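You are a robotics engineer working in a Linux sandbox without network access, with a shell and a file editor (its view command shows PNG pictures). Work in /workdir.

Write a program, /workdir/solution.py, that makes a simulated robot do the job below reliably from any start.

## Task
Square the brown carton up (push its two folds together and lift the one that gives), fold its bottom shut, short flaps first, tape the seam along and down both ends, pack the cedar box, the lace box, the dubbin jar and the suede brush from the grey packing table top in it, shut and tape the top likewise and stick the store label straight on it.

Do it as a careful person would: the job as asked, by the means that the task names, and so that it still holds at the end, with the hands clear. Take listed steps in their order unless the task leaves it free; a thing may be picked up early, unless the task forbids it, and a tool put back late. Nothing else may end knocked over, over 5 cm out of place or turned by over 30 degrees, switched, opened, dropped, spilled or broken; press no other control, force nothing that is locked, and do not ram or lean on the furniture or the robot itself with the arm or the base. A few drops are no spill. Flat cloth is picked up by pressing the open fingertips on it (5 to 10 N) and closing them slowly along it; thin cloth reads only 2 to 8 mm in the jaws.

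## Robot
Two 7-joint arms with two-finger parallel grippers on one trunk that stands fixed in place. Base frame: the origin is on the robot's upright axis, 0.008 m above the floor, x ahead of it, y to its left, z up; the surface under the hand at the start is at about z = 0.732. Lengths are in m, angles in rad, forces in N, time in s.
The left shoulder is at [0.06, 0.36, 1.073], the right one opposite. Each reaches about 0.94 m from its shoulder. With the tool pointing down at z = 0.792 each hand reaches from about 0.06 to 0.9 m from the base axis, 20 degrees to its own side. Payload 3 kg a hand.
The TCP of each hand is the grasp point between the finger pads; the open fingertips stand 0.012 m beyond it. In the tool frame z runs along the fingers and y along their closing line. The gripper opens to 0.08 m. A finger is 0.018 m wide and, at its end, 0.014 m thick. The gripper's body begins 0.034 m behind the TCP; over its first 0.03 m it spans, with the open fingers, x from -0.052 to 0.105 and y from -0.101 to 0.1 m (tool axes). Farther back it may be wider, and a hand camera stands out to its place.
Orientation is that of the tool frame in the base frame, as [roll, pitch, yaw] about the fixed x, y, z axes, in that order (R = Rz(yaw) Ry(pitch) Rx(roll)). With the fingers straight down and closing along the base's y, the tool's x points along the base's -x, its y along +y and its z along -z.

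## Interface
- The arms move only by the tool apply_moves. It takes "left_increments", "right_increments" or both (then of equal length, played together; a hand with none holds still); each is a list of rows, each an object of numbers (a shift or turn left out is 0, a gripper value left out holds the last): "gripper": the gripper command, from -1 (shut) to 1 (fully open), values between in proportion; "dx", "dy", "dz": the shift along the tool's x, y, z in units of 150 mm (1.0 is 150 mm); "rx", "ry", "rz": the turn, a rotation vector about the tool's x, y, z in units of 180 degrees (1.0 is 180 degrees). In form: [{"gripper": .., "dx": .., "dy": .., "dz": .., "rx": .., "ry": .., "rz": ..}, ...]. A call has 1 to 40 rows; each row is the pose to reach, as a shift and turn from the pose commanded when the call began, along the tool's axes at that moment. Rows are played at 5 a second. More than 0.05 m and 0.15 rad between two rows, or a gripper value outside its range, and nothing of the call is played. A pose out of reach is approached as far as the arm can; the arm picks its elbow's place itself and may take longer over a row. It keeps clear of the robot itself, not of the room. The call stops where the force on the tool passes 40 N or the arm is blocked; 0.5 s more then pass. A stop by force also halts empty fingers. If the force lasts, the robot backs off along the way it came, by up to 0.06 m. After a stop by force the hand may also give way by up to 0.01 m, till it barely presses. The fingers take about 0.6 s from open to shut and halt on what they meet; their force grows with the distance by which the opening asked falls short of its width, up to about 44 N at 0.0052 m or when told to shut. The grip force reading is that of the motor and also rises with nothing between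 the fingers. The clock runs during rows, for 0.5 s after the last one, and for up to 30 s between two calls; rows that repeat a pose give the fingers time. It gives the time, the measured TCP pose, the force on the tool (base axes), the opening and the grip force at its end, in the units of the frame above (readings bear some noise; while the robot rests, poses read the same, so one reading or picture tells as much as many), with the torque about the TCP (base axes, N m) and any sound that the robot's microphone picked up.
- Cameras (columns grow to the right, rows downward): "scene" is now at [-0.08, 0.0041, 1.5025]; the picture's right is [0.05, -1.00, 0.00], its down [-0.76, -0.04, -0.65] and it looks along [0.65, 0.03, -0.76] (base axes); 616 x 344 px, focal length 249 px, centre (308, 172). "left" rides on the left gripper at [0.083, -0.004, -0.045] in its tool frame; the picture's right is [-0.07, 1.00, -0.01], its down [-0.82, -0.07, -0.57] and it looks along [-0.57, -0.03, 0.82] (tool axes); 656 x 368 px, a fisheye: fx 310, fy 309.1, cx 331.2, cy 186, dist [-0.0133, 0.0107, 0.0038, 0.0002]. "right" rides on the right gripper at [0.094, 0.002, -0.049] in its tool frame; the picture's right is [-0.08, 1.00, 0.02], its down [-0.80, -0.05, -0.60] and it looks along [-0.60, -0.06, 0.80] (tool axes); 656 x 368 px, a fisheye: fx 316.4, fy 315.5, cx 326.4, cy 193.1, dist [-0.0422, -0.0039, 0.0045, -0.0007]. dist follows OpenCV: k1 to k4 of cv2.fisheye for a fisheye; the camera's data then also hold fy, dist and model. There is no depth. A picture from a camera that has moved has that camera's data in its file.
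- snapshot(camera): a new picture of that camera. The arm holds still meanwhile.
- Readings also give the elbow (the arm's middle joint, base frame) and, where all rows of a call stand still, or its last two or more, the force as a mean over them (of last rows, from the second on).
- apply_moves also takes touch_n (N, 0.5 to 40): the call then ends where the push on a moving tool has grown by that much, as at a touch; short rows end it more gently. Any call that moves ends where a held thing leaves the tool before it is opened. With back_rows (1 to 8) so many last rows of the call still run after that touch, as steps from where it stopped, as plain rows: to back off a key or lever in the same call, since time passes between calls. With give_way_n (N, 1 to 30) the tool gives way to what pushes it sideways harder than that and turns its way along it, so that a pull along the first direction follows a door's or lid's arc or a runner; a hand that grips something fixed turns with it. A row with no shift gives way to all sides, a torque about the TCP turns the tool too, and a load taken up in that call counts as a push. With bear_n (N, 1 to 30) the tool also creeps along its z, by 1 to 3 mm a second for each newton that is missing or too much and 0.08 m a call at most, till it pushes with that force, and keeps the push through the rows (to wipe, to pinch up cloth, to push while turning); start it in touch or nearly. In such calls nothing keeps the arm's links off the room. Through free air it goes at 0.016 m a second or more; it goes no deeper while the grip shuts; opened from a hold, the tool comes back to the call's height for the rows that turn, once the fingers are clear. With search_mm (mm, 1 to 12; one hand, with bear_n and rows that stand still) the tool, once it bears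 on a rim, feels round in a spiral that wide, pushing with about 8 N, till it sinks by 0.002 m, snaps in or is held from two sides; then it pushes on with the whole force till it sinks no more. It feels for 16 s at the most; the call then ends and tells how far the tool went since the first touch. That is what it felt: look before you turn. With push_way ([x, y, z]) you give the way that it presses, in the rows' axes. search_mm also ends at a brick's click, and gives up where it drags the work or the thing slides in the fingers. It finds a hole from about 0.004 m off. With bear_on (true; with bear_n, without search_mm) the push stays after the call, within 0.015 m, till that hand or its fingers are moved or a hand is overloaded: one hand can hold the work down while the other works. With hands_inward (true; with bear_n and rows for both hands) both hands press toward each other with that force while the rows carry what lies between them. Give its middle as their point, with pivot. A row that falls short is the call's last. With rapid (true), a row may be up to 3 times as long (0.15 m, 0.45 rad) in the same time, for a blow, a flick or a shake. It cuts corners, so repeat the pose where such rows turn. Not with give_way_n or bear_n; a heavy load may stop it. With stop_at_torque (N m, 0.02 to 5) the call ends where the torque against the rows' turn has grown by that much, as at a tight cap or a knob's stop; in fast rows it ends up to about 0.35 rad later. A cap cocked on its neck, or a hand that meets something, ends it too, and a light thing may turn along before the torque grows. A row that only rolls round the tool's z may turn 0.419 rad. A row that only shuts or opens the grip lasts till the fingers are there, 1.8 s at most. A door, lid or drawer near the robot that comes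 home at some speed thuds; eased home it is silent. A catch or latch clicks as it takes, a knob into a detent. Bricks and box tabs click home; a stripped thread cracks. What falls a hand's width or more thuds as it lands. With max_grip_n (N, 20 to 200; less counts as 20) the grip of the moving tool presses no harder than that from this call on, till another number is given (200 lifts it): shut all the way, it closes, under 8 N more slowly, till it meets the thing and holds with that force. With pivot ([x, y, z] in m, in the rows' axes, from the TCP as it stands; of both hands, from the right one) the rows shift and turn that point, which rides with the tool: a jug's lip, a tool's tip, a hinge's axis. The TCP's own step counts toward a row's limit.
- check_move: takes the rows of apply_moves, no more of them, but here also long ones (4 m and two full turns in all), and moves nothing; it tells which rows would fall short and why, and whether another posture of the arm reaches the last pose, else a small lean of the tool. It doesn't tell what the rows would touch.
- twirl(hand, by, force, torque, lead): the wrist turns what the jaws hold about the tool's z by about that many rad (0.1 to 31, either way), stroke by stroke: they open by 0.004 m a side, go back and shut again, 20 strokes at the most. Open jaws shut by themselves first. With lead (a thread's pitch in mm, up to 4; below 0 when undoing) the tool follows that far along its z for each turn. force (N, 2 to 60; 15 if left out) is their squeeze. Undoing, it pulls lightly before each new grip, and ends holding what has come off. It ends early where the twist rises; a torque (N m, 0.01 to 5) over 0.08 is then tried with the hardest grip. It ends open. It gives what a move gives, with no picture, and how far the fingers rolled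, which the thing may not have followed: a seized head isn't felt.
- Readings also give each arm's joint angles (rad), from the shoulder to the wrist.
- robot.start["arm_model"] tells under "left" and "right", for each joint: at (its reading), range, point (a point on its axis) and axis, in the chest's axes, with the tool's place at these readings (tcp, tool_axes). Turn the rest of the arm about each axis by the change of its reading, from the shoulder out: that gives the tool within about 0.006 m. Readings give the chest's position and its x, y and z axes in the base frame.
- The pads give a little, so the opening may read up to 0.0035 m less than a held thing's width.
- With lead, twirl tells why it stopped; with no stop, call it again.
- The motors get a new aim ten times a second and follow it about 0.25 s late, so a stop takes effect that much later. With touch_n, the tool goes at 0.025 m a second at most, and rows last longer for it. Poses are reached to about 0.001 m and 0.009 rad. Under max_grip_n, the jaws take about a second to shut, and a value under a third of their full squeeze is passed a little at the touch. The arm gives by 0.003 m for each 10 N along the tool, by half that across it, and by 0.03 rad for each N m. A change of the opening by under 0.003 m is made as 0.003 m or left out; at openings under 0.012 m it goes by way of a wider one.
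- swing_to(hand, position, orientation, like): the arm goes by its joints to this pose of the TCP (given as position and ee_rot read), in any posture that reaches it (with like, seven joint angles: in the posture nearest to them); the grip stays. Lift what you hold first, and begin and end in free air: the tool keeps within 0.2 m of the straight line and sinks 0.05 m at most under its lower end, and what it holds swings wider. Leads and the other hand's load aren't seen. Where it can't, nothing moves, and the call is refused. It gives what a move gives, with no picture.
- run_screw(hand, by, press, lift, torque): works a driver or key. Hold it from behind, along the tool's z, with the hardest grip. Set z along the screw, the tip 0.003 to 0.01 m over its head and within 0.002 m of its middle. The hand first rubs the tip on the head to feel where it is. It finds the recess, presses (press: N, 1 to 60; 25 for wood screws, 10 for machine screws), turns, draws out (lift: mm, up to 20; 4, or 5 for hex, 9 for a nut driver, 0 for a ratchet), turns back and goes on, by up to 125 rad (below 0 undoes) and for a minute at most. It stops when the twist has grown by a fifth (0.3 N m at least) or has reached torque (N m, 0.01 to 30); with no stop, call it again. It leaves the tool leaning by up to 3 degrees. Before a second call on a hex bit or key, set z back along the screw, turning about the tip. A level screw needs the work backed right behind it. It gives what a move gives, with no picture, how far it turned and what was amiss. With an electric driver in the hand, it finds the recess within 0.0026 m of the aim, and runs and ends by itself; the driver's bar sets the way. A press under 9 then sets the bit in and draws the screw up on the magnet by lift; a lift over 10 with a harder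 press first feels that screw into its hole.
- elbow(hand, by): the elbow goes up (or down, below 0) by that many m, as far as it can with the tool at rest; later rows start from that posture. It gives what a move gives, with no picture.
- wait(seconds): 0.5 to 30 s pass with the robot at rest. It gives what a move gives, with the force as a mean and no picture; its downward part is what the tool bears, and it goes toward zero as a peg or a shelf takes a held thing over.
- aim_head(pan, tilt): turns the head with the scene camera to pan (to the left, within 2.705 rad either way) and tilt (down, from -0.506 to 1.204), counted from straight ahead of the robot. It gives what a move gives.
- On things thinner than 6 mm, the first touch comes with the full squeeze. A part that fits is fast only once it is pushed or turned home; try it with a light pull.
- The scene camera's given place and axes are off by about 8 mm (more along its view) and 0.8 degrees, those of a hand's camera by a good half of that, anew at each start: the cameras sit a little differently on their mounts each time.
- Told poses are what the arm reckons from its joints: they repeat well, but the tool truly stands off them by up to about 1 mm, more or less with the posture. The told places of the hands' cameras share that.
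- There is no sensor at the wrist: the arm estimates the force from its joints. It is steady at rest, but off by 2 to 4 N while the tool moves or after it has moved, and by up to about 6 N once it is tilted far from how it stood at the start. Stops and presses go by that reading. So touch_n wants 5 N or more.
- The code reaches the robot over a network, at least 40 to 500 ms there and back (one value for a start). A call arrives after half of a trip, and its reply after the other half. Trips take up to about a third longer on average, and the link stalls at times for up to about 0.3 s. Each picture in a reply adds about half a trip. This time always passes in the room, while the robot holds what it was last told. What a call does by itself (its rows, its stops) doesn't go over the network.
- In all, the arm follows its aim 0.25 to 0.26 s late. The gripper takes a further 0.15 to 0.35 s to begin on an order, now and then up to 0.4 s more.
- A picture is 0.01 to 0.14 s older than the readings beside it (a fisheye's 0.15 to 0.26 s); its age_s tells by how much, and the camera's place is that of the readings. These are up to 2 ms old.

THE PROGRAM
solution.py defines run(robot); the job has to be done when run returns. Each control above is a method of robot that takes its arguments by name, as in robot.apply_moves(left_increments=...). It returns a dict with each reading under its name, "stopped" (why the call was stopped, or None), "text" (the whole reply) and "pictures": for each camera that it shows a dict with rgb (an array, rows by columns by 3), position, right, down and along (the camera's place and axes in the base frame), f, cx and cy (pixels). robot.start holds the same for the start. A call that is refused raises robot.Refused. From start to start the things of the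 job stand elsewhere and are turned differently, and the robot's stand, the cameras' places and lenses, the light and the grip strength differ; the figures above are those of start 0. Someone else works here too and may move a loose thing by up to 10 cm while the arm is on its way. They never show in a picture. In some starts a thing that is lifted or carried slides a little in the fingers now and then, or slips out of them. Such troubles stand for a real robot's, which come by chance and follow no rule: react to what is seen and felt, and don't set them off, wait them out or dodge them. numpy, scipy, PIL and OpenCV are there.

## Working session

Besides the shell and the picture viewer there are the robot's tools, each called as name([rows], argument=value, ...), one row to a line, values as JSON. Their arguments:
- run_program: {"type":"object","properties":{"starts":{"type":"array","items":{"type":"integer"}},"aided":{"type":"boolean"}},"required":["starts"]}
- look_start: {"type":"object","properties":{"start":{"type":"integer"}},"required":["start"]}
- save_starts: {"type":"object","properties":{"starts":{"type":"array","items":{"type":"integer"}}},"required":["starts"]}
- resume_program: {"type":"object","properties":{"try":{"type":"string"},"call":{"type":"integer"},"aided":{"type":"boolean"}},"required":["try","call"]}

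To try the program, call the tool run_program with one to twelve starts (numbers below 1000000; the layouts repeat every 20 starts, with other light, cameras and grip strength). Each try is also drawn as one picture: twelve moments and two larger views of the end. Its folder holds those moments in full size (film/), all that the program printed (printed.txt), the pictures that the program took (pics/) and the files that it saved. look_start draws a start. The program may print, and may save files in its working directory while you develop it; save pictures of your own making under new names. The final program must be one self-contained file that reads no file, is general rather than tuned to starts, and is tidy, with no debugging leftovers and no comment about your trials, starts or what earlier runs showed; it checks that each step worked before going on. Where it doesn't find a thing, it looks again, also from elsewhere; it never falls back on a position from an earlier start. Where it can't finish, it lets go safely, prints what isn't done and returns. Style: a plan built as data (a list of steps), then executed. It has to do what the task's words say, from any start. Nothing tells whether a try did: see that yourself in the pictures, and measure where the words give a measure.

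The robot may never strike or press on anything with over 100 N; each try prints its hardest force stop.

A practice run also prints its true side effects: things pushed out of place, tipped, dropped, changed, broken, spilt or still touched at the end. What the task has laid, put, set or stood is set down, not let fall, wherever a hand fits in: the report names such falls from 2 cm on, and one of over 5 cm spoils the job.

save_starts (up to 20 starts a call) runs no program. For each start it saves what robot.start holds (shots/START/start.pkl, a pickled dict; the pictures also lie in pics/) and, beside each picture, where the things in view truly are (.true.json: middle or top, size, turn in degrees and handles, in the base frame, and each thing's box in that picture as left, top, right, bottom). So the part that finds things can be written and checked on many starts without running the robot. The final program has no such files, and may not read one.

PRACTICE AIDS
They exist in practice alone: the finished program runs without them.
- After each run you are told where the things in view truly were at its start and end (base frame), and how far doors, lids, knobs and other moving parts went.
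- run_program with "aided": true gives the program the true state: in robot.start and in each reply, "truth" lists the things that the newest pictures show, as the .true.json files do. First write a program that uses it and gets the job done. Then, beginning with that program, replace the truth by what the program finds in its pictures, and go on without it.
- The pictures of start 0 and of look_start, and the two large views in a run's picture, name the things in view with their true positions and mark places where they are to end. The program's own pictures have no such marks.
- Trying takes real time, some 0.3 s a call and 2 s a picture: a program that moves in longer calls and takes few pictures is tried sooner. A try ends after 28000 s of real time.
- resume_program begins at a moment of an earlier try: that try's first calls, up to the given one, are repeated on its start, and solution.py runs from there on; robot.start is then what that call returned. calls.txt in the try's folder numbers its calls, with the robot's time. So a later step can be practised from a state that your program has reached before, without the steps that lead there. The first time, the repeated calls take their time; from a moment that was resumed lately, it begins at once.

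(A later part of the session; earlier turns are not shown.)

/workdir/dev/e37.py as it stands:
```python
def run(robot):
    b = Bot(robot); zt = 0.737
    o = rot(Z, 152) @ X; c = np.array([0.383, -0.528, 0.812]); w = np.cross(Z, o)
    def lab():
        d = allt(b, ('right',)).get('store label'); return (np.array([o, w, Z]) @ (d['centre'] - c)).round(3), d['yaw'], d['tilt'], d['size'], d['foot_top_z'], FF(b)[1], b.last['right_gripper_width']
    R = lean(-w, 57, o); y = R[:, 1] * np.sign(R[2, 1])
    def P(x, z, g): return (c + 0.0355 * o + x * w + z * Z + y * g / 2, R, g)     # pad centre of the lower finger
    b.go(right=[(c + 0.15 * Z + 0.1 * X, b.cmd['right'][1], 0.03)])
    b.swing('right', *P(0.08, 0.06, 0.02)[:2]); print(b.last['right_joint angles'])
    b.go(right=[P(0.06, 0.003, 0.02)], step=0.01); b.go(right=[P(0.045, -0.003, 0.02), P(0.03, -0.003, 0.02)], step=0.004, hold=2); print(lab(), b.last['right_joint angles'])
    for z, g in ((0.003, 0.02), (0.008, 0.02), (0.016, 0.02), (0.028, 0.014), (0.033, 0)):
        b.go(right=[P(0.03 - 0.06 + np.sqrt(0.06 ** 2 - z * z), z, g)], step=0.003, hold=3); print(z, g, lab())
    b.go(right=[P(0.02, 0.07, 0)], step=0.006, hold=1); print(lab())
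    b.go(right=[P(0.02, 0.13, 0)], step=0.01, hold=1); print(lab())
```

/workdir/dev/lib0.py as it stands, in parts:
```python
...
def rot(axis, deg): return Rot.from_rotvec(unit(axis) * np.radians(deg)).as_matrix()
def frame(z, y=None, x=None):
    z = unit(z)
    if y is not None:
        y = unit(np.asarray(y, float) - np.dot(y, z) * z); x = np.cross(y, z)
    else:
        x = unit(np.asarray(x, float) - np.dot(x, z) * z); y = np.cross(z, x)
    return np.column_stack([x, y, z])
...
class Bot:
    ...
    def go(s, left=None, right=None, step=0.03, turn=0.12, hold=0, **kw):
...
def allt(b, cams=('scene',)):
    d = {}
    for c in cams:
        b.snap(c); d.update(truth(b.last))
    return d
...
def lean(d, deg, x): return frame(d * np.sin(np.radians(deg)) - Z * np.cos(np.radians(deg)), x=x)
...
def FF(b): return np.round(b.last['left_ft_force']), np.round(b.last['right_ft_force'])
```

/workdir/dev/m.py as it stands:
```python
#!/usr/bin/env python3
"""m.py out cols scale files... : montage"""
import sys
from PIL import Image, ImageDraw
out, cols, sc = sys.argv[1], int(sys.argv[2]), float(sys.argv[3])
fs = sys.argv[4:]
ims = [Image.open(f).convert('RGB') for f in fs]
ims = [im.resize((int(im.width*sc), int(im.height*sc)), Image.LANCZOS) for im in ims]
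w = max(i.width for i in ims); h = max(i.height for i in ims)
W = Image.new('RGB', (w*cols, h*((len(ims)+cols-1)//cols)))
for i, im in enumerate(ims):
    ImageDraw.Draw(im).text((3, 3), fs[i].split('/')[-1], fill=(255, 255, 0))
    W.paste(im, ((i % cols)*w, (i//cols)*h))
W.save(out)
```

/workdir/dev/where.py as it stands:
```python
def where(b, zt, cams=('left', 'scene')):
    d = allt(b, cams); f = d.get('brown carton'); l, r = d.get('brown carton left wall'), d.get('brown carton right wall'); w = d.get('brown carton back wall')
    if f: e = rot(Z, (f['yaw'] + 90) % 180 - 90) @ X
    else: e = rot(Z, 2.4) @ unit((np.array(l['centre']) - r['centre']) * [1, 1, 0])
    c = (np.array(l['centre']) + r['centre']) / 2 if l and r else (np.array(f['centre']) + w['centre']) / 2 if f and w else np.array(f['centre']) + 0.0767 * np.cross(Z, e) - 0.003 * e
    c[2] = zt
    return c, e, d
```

View /tmp/b.png

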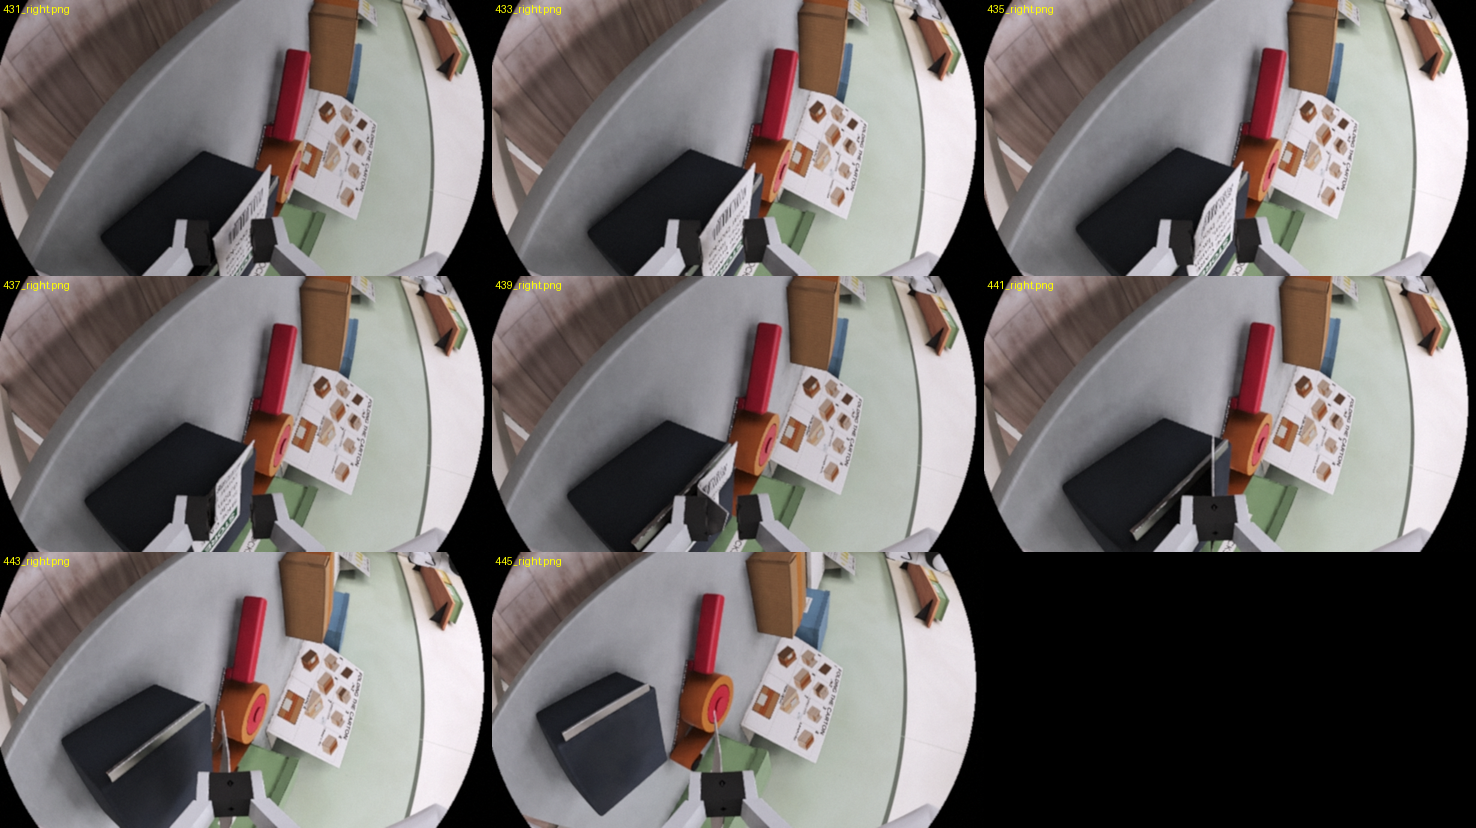

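```bash
cd /workdir/dev
tail -1 ../runs/063_start14/calls.txt
cat > e38.py <<'EOF'
def run(robot):
    b = Bot(robot); zt = 0.737
    e = rot(Z, -3) @ X; s = np.cross(Z, e); top = np.array([0.5665, -0.028, zt + 0.106])
    def lab(cams=('right', 'left')):
        d = allt(b, cams).get('store label'); return (np.array([e, s, Z]) @ (d['centre'] - top)).round(3), d['yaw'], d['tilt'], np.array(d['foot_top_z']) - top[2], *FF(b), [l for l in T.split('\n') if 'heard' in l]
    R = rot(s, 6) @ frame(s, y=Z)
    def P(z, g, out=0.0): return (top - 0.0355 * e - (0.066 + out) * s + (z + g / 2) * Z, R, g)
    p, R0 = b.cmd['right']
    b.go(right=[(p + [0.15, 0.1, 0.03], R0, 0), P(0.1, 0, 0.1), P(0.05, 0)], hold=1); T = b.last['text']; print(lab(), b.last['right_joint angles'])
    b.go(right=[P(0.018, 0)], step=0.004, hold=1); T = b.last['text']; print(lab())
    Rl = lean(-s, 15, s)
    def L(x, z, y=-0.036, g=0): return (top + x * e + y * s + z * Z - Rl @ [0.009, 0, 0.011], Rl, g)
    b.go(left=[L(0.03, 0.1, 0.1), L(0.03, 0.02)]); b.go(left=[L(0.03, -0.003)], step=0.004, hold=2); T = b.last['text']; print('press', lab())
    b.go(right=[P(0.018, 0.014)], hold=3); T = b.last['text']; print('open', lab())
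    b.go(right=[P(0.018, 0.014, 0.03)], step=0.004, hold=1); T = b.last['text']; print('out', lab())
    b.go(right=[P(0.05, 0.08, 0.12)])
    b.go(left=[L(0.03, 0.03)], step=0.01); T = b.last['text']; print('lift', lab())
    for x in (0.0, -0.03):
        b.go(left=[L(x, 0.015), L(x, -0.003), L(x, -0.003), L(x, -0.003), L(x, 0.015)], step=0.005); T = b.last['text']; print(x, lab())
    b.go(left=[L(0, 0.12, 0, 0.08)], hold=1); print(lab())
EOF
cat lib0.py where.py e38.py > ../solution.py
```

```text
391 632.1 s snapshot
```

resume_program(try="063_start14", call=391, aided=true)

```text
start 14: the program ran to its end; ended at 663 s after 29 calls; force stops 0; side effects: none; picture: runs/064_start14/film.png
truly, at the start (base frame, m): brown carton middle [0.674, 0.004, 0.739], turned -76.0 degrees; cedar box middle [0.731, 0.35, 0.755], turned 171.0 degrees; brown carton inside top [0.631, -0.007, 0.815], turned -76.0 degrees; lace box middle [0.765, 0.243, 0.75], turned 123.0 degrees; dubbin jar middle [0.424, 0.099, 0.759], turned -125.0 degrees; suede brush middle [0.583, 0.23, 0.753], turned -171.0 degrees; store label middle [0.383, -0.528, 0.812], turned -118.0 degrees; brown carton back bottom flap middle [0.624, -0.163, 0.748], turned to 0.0 degrees (shut 90.0, open 0.0); red tape gun middle [0.55, -0.37, 0.766], turned -44.0 degrees; brown carton back wall middle [0.71, -0.142, 0.748], turned to 178.0 degrees (shut 90.0, open 0.0); brown carton left bottom flap middle [0.583, 0.017, 0.745], turned to 0.0 degrees (shut 90.0, open 0.0); brown carton left wall middle [0.666, 0.038, 0.745], turned to 2.0 degrees (shut 90.0, open 0.0); brown carton front bottom flap middle [0.588, -0.018, 0.739], turned to 0.0 degrees (shut 90.0, open 0.0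); brown carton left top flap middle [0.748, 0.058, 0.745], turned to 0.0 degrees (shut 90.0, open 0.0); brown carton back top flap middle [0.797, -0.12, 0.748], turned to 0.0 degrees (shut 90.0, open 0.0); brown carton front top flap middle [0.76, 0.025, 0.739], turned to 0.0 degrees (shut 90.0, open 0.0)
truly, at the end (base frame, m): brown carton middle [0.565, -0.105, 0.789], turned 177.0 degrees; store label middle [0.564, -0.064, 0.842], turned -96.0 degrees; brown carton front top flap middle [0.567, -0.067, 0.84], turned to 90.3 degrees (shut 90.0, open 0.0); brown carton back top flap middle [0.565, 0.01, 0.84], turned to 90.2 degrees (shut 90.0, open 0.0); brown carton left top flap middle [0.639, -0.034, 0.836], turned to 90.0 degrees (shut 90.0, open 0.0); brown carton right top flap middle [0.492, -0.023, 0.836], turned to 90.0 degrees (shut 90.0, open 0.0); brown carton back wall middle [0.567, 0.049, 0.789], turned to 92.4 degrees (shut 90.0, open 0.0); brown carton left wall middle [0.678, -0.034, 0.789], turned to 87.6 degrees (shut 90.0, open 0.0); brown carton right wall middle [0.454, -0.022, 0.789], turned to 87.6 degrees (shut 90.0, open 0.0); brown carton front bottom flap middle [0.567, -0.067, 0.739], turned to 90.0 degrees (shut 90.0, open 0.0); red tape gun middle [0.551, -0.37, 0.766], turned -44.0 degrees; label feeder middle [0.416, -0.543, 0.774], turned -121.0 degrees; leaflet middle [0.961, -0.103, 0.87], turned -89.0 degrees
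truly, parts that move: brown carton back bottom flap turns from 90 (shut) to 0 (open) degrees: 0 at the start, 0 to 0 on the way, 0 at the end; brown carton back wall turns from 90 (shut) to 0 (open) degrees: 178 at the start, 92.4 to 178 on the way, 92.4 at the end; brown carton left bottom flap turns from 90 (shut) to 0 (open) degrees: 0 at the start, 0 to 0 on the way, 0 at the end; brown carton left wall turns from 90 (shut) to 0 (open) degrees: 2 at the start, 2 to 87.6 on the way, 87.6 at the end; brown carton front bottom flap turns from 90 (shut) to 0 (open) degrees: 0 at the start, 0 to 90 on the way, 90 at the end; brown carton left top flap turns from 90 (shut) to 0 (open) degrees: 0 at the start, 0 to 90 on the way, 90 at the end; brown carton back top flap turns from 90 (shut) to 0 (open) degrees: 0 at the start, 0 to 90.3 on the way, 90.2 at the end; brown carton front top flap turns from 90 (shut) to 0 (open) degrees: 0 at the start, 0 to 90.3 on the way, 90.3 at the end
(array([ 0.002, -0.035,  0.038]), -95.0, 16, array([0.025, 0.05 ]), array([ 0., -0., -0.]), array([-0., -0.,  3.]), []) [-0.079, 0.52, 0.23, 2.288, 1.693, 1.403, -1.141]
(array([ 0.003, -0.035,  0.008]), -95.0, 13, array([-0.002,  0.018]), array([ 0., -0.,  0.]), array([ 1., -1.,  3.]), [])
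press (array([ 0.002, -0.035,  0.008]), -96.0, 31, array([-0.002,  0.018]), array([-2.,  1., 11.]), array([ 2., -0.,  2.]), [])
open (array([ 0.001, -0.036,  0.011]), -96.0, 19, array([-0.002,  0.024]), array([-2.,  0., 10.]), array([-0., -1.,  3.]), [])
out (array([-0.001, -0.035,  0.002]), -96.0, 9, array([-0.002,  0.007]), array([-2.,  0., 10.]), array([ 1., -1.,  3.]), [])
lift (array([-0.001, -0.035, -0.001]), -96.0, 0, array([-0.002, -0.001]), array([0., 1., 0.]), array([ 1., -1.,  2.]), [])
0.0 (array([-0.001, -0.035, -0.001]), -96.0, 0, array([-0.002, -0.001]), array([-2., -1., -0.]), array([ 0., -0.,  3.]), [])
-0.03 (array([-0.001, -0.036, -0.001]), -96.0, 0, array([-0.002, -0.001]), array([ 0.,  1., -1.]), array([0., 0., 4.]), [])
(array([-0.001, -0.036, -0.001]), -96.0, 0, array([-0.002, -0.001]), array([-1.,  0.,  0.]), array([ 0., -1.,  3.]), [])
```

```bash
cd /workdir && python3 dev/m.py /tmp/b.png 3 0.75 $(ls runs/064_start14/pics/*left.png | tail -9)
```

```text
(no output)
```

View /tmp/b.png

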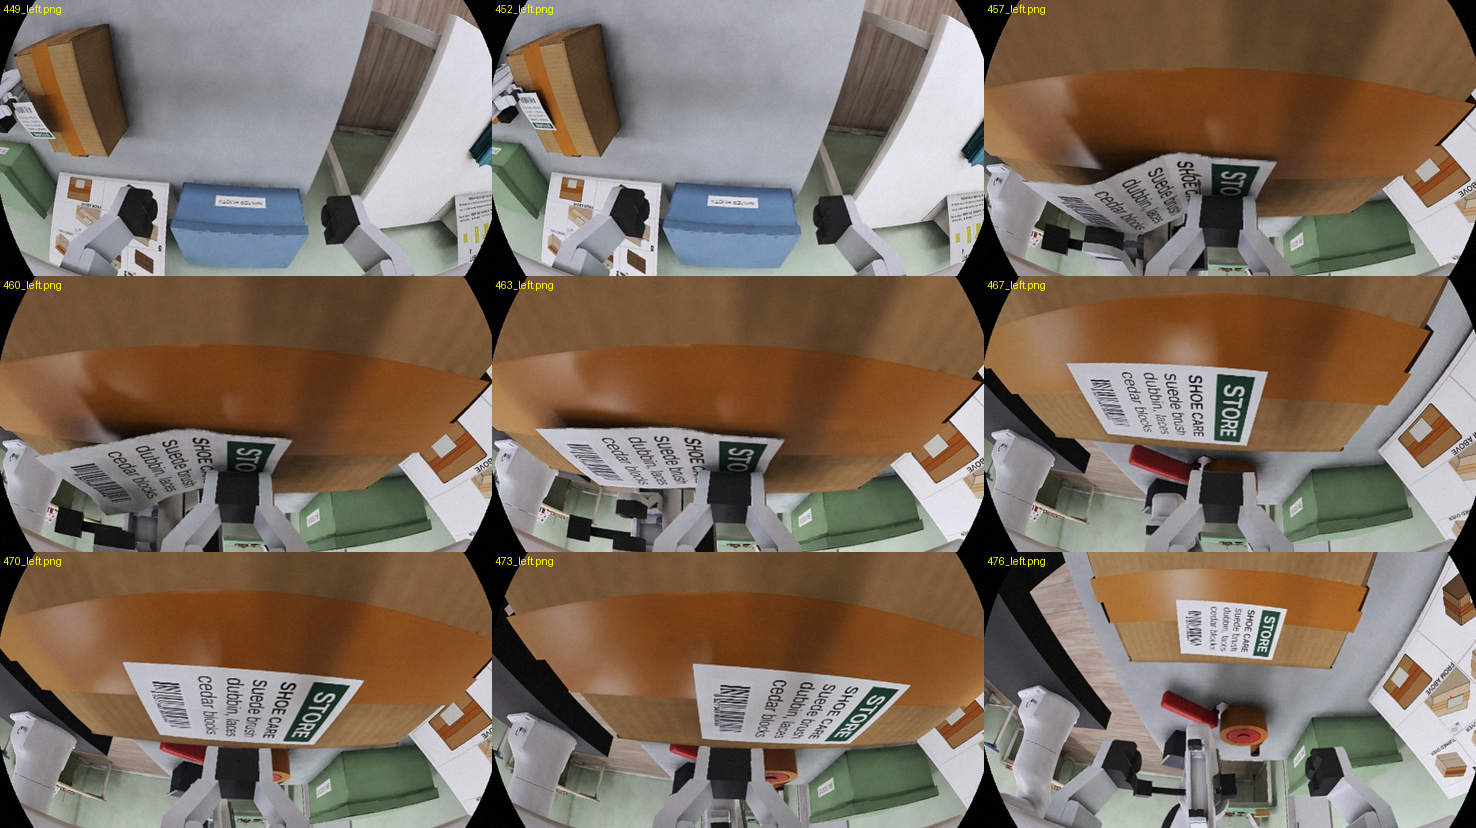

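```bash
cd /workdir; ls; ls dev
```

```text
data
dev
pics
runs
shots
solution.py
start0
cam.py
col.py
e1.py
e10.py
e11.py
e12.py
e13.py
e14.py
e15.py
e16.py
e17.py
e18.py
e19.py
e2.py
e20.py
e21.py
e22.py
e23.py
e24.py
e25.py
e26.py
e27.py
e28.py
e29.py
e2b.py
e3.py
e30.py
e31.py
e32.py
e33.py
e34.py
e35.py
e36.py
e37.py
e38.py
e4.py
e5.py
e6.py
e7.py
e8.py
e9.py
flip.py
k1.py
k2.py
k3.py
k4.py
k5.py
k6.py
kin.py
lay.py
lib0.py
m.py
sq.py
where.py
```

```bash
cd /workdir/dev; cat lib0.py where.py; cat sq.py e6.py
```

```text
import numpy as np, cv2, json, pickle
from scipy.spatial.transform import Rotation as Rot, Slerp
np.set_printoptions(precision=4, suppress=True, linewidth=160)
X, Y, Z = np.eye(3)
def unit(v):
    v = np.asarray(v, float); return v / np.linalg.norm(v)
def rot(axis, deg): return Rot.from_rotvec(unit(axis) * np.radians(deg)).as_matrix()
def frame(z, y=None, x=None):
    z = unit(z)
    if y is not None:
        y = unit(np.asarray(y, float) - np.dot(y, z) * z); x = np.cross(y, z)
    else:
        x = unit(np.asarray(x, float) - np.dot(x, z) * z); y = np.cross(z, x)
    return np.column_stack([x, y, z])
DOWN = frame(-Z, y=Y)
class Stop(Exception): pass
class Bot:
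    strict = True
    def __init__(s, robot):
        s.r = robot; s.last = robot.start; s.cmd = {}; s.grip = {}; s.n = 0
        for h in ('left', 'right'): s.cmd[h] = s.pose(h)
    def pose(s, h):
        return np.array(s.last[h + '_position']), Rot.from_euler('xyz', s.last[h + '_ee_rot']).as_matrix()
    def note(s, o):
        s.last = {**s.last, **o}; return o
    def rows(s, paths, step=0.03, turn=0.12, hold=0):
        """paths: hand -> list of (p, R, grip)"""
        n = len(next(iter(paths.values())))
        cur = {h: s.cmd[h] for h in paths}; out = {h: [] for h in paths}
        for i in range(n):
            k = 1
            for h in paths:
                p, R, g = paths[h][i]; p0, R0 = cur[h]
                k = max(k, int(np.ceil(np.linalg.norm(p - p0) / step - 1e-9)), int(np.ceil(Rot.from_matrix(R0.T @ R).magnitude() / turn - 1e-9)))
            for h in paths:
                p, R, g = paths[h][i]; p0, R0 = cur[h]; rv = Rot.from_matrix(R0.T @ R).as_rotvec()
                for j in range(1, k + 1):
                    out[h].append((p0 + (p - p0) * j / k, R0 @ Rot.from_rotvec(rv * j / k).as_matrix(), g))
                cur[h] = (p, R)
        for h in out: out[h] += [out[h][-1]] * hold
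        return out
    def enc(s, h, rows):
        p0, R0 = s.cmd[h]; res = []
        for p, R, g in rows:
            d = R0.T @ (p - p0) / 0.15; r = Rot.from_matrix(R0.T @ R).as_rotvec() / np.pi
            row = dict(zip(('dx', 'dy', 'dz', 'rx', 'ry', 'rz'), map(float, [*d, *r])))
            if g is not None: row['gripper'] = float(np.clip(g / 0.04 - 1, -1, 1))
            res.append(row)
        return res
    def go(s, left=None, right=None, step=0.03, turn=0.12, hold=0, **kw):
        paths = {h: [(np.array(w[0], float), w[1], w[2] if len(w) > 2 else None) for w in p] for h, p in (('left', left), ('right', right)) if p is not None}
        rows = s.rows(paths, step, turn, hold); n = len(next(iter(rows.values()))); i = 0
        while i < n:
            j = min(n, i + 40)
            while j > i + 1 and any(Rot.from_matrix(s.cmd[h][1].T @ r[1]).magnitude() > 2.9 for h in rows for r in rows[h][i:j]): j -= 1
            o = s.note(s.r.apply_moves(**{h + '_increments': s.enc(h, rows[h][i:j]) for h in rows}, **kw))
            for h in rows:
                s.cmd[h] = rows[h][j - 1][:2]
                p, R = s.pose(h)
                if o['stopped'] or np.linalg.norm(p - s.cmd[h][0]) > 0.025 or Rot.from_matrix(R.T @ s.cmd[h][1]).magnitude() > 0.08:
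                    print('  !!', h, 'stopped', (o['stopped'] or '')[:90], 'err', p - s.cmd[h][0], round(Rot.from_matrix(R.T @ s.cmd[h][1]).magnitude(), 3), '')
                    s.cmd[h] = (p, R)
            if o['stopped'] and 'left the tool' in o['stopped'] and all(o[h + '_gripper_width'] > 0.002 for h in rows):
                i += int(o['stopped'].split('row ')[1].split()[0]) - 1; continue
            if o['stopped'] and 'touch_n' not in kw and s.strict: raise Stop()
            if o['stopped']: break
            i = j
        return o
    def swing(s, h, p, R, like=None):
        kw = {} if like is None else {'like': list(map(float, like))}
        o = s.note(s.r.swing_to(hand=h, position=list(map(float, p)), orientation=list(map(float, Rot.from_matrix(R).as_euler('xyz'))), **kw))
        s.cmd[h] = s.pose(h); return o
    def snap(s, cam):
        return s.note(s.r.snapshot(camera=cam))['pictures'][cam]
    def show(s, tag=''):
        o = s.last
        print(f"[{tag}] t={o['time_s']}", *[f"{h[0]}: p={np.array(o[h+'_position'])} F={np.array(o[h+'_ft_force']).round(1)} w={o[h+'_gripper_width']}" for h in ('left', 'right')])
def truth(o):
    t = o['truth']
    if isinstance(t, dict): t = t.get('things', t)
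    return {x['name']: x for x in t}
def allt(b, cams=('scene',)):
    d = {}
    for c in cams:
        b.snap(c); d.update(truth(b.last))
    return d
def angles(d):
    s = ' '.join(f"{''.join(w[0] for w in k.split()[2:])}={v['now']:.0f}" for k, v in sorted(d.items()) if 'now' in v)
    c = d.get('brown carton')
    return s + (f" | carton {c['centre']} yaw {c['yaw']} tilt {c['tilt']} size {c['size']}" if c else '')

def ang(b, cams=('scene',)):
    d = allt(b, cams)
    s = ' '.join(f"{''.join(w[0] for w in k.split()[2:])}={v['now']:.0f}" for k, v in sorted(d.items()) if 'now' in v and abs(v['now']) > 0.5 and ('wall' not in k or 'left' in k))
    c = d.get('brown carton')
    return s + (f" | {c['centre']} yaw {c['yaw']:.0f} tilt {c['tilt']}" if c else '')
CAMP = {'left': np.array([0.083, -0.004, -0.045]), 'right': np.array([0.094, 0.002, -0.049])}
CAMR = {'left': np.array([[-0.07, 1, -0.01], [-0.82, -0.07, -0.57], [-0.57, -0.03, 0.82]]), 'right': np.array([[-0.08, 1, 0.02], [-0.8, -0.05, -0.6], [-0.6, -0.06, 0.8]])}
def lookpose(h, eye, at, down=Z):
    """tool pose that puts the camera at eye, looking at `at`, picture-down ~ down"""
    Rc = frame(np.asarray(at, float) - eye, y=down)
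    Ct = frame(CAMR[h][2], y=CAMR[h][1])
    R = Rc @ Ct.T
    return np.asarray(eye, float) - R @ CAMP[h], R
def cen(d, k): return np.array(d['brown carton' + (' ' + k if k else '')]['centre'])
def lean(d, deg, x): return frame(d * np.sin(np.radians(deg)) - Z * np.cos(np.radians(deg)), x=x)
def gunpose(roller, e, p, dz=0.004):
    s = np.cross(Z, e); G = rot(s, p) @ np.column_stack([e, Z, -s]); o = roller - G @ [0.141, -0.05, 0]
    return o, G, o + G @ [-0.048, -0.017, dz], G @ DOWN
def arc(H, n, a, r, off=0.0175):
    s, c = np.sin(np.radians(a)), np.cos(np.radians(a))
    return H + r * (s * n + c * Z) + off * (-c * n + s * Z)
def FF(b): return np.round(b.last['left_ft_force']), np.round(b.last['right_ft_force'])
def where(b, zt, cams=('left', 'scene')):
    d = allt(b, cams); f = d.get('brown carton'); l, r = d.get('brown carton left wall'), d.get('brown carton right wall'); w = d.get('brown carton back wall')
    if f: e = rot(Z, (f['yaw'] + 90) % 180 - 90) @ X
    else: e = rot(Z, 2.4) @ unit((np.array(l['centre']) - r['centre']) * [1, 1, 0])
    c = (np.array(l['centre']) + r['centre']) / 2 if l and r else (np.array(f['centre']) + w['centre']) / 2 if f and w else np.array(f['centre']) + 0.0767 * np.cross(Z, e) - 0.003 * e
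    c[2] = zt
    return c, e, d
def open_tube(b, A, u, zt, top=130):
    A = np.array([A[0], A[1], zt]); B = A + 0.37 * u
    def RLf(tl): return frame(u * np.sin(np.radians(tl)) - Z * np.cos(np.radians(tl)), x=-u)
    def RRf(tl): return frame(-u * np.sin(np.radians(tl)) - Z * np.cos(np.radians(tl)), x=u)
    def poses(th, sq, up=0.0, ta=7, tb=12):
        t = np.radians(th); Ra, Rb = RLf(ta), RRf(tb)
        pa = A + (up + 0.018 * np.sin(np.radians(ta)) - 0.0005) * Z + sq / 2 * u
        pb = A + u * (0.22 + 0.15 * np.cos(t) - sq / 2) + Z * (0.0015 + 0.15 * np.sin(t) + up)
        return (pa + Ra @ [0.009, 0, -0.0115], Ra, 0), (pb + Rb @ [0.009, 0, -0.0115], Rb, 0)
    def run(w, **k):
        b.go(left=[x[0] for x in w], right=[x[1] for x in w], **k)
    run([poses(2, -0.03, 0.1), poses(2, -0.02, 0.03)]); run([poses(2, -0.015, 0.005)], step=0.008)
    run([poses(2, -0.012), poses(2, 0.012)], step=0.002, hold=1)
    run([poses(5, 0.016), poses(10, 0.02)], step=0.004, hold=2); print(b.last['left_ft_force'], ang(b))
    run([poses(20, 0.012), poses(30, 0.008), poses(45, 0.005)], step=0.008, hold=1); print(b.last['left_ft_force'], ang(b))
    A0 = A + 0.0035 * Z
    def st(th, phi, tl, tr, sq, lift=0.0):
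        d = np.sqrt(0.22 ** 2 + 0.15 ** 2 + 2 * 0.22 * 0.15 * np.cos(np.radians(th))) - sq
        a = np.degrees(np.arctan2(0.15 * np.sin(np.radians(th)), 0.22 + 0.15 * np.cos(np.radians(th))))
        e = u * np.cos(np.radians(phi)) + Z * np.sin(np.radians(phi)); t = np.radians(max(a - phi, 0))
        pa = A0 + Z * (0.22 * np.sin(t) + lift) + u * (0.22 - 0.22 * np.cos(t)); pb = pa + d * e
        Ra, Rb = RLf(tl), RRf(tr)
        return (pa + Ra @ [0.009, 0, -0.010], Ra, 0), (pb + Rb @ [0.009, 0, -0.0095], Rb, 0)
    def mv(*aa, **k):
        run([st(*a) for a in aa], step=0.008, **k)
        print(aa[-1], b.last['left_ft_force'], b.last['right_ft_force'], ang(b))
    mv((55, 12, 12, 12, 0.003, 0.004), (70, 5, 20, 12, 0.002, 0.006), (90, 0, 25, 12, 0.001, 0.008))
    mv((105, 0, 30, 12, 0, 0.008), (120, 0, 35, 12, 0, 0.008), (top, 0, 42, 12, 0, 0.008))
    return mv
def set_down(b, mv, u):
    mv((120, 0, 35, 10, 0, 0.008), (105, 0, 30, 10, 0, 0.006), (90, 10, 25, 10, 0, 0.004), (82, 20, 22, 10, 0, 0.003), (78, 30, 20, 10, 0, 0.003))
    mv((62, 25, 15, 10, -0.004, 0.003))
    l, r = b.cmd['left'], b.cmd['right']
    b.go(left=[(l[0] - 0.02 * u + 0.01 * Z, l[1]), (l[0] - 0.04 * u + 0.2 * Z, l[1])], right=[(r[0] + 0.03 * u, r[1]), (r[0] + 0.04 * u + 0.1 * Z, r[1])])
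def run(robot):
    b = Bot(robot); d = allt(b)
    c = d['brown carton']; zt = c['foot_top_z'][0]
    u = rot(Z, c['yaw']) @ X; v = np.cross(Z, u)
    f = d['brown carton back bottom flap']; fc = np.array(f['centre'])
    p = fc - 0.018 * v
    R = frame(v, y=-Z); Rd = frame(-Z, y=-v)
    b.go(right=[(p - 0.08 * v + 0.15 * Z, Rd, 0.04), (p - 0.06 * v + 0.05 * Z, R, 0.04), (p - 0.05 * v, R, 0.04)]); b.show('pre'); print(b.last['right_joint angles'])
    b.go(right=[(p, R, 0.04)], step=0.015); b.go(right=[(p, R, 0.0)], hold=4); b.show('pinch')
    path = []
    for a in range(10, 91, 10):
        s, cs = np.sin(np.radians(a)), np.cos(np.radians(a)); hb = p[2] - zt
        piv = p + 0.233 * v * (1 - 0.6 * a / 90); piv[2] = zt + 0.015 * s
        path.append((piv - v * (0.233 * cs) + v * hb * s * 0.5 + Z * (0.233 * s + hb * cs), rot(-u, a) @ R, 0.0))
    b.go(right=path[:4], step=0.015); print(ang(b))
    b.go(right=path[4:], step=0.015); print(ang(b))
    q = path[-1][0].copy(); q[2] = zt + 0.233
    b.go(right=[(q, Rd, 0.0)], step=0.004, hold=3); b.show('down'); print(ang(b))
    b.go(right=[(q, Rd, 0.04)], hold=3); b.go(right=[(q + 0.1 * Z, Rd, 0.04)]); b.go(right=[([0.45, -0.3, 1.15], Rd, 0.04)])
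    print(angles(allt(b, ('scene', 'left'))))
```

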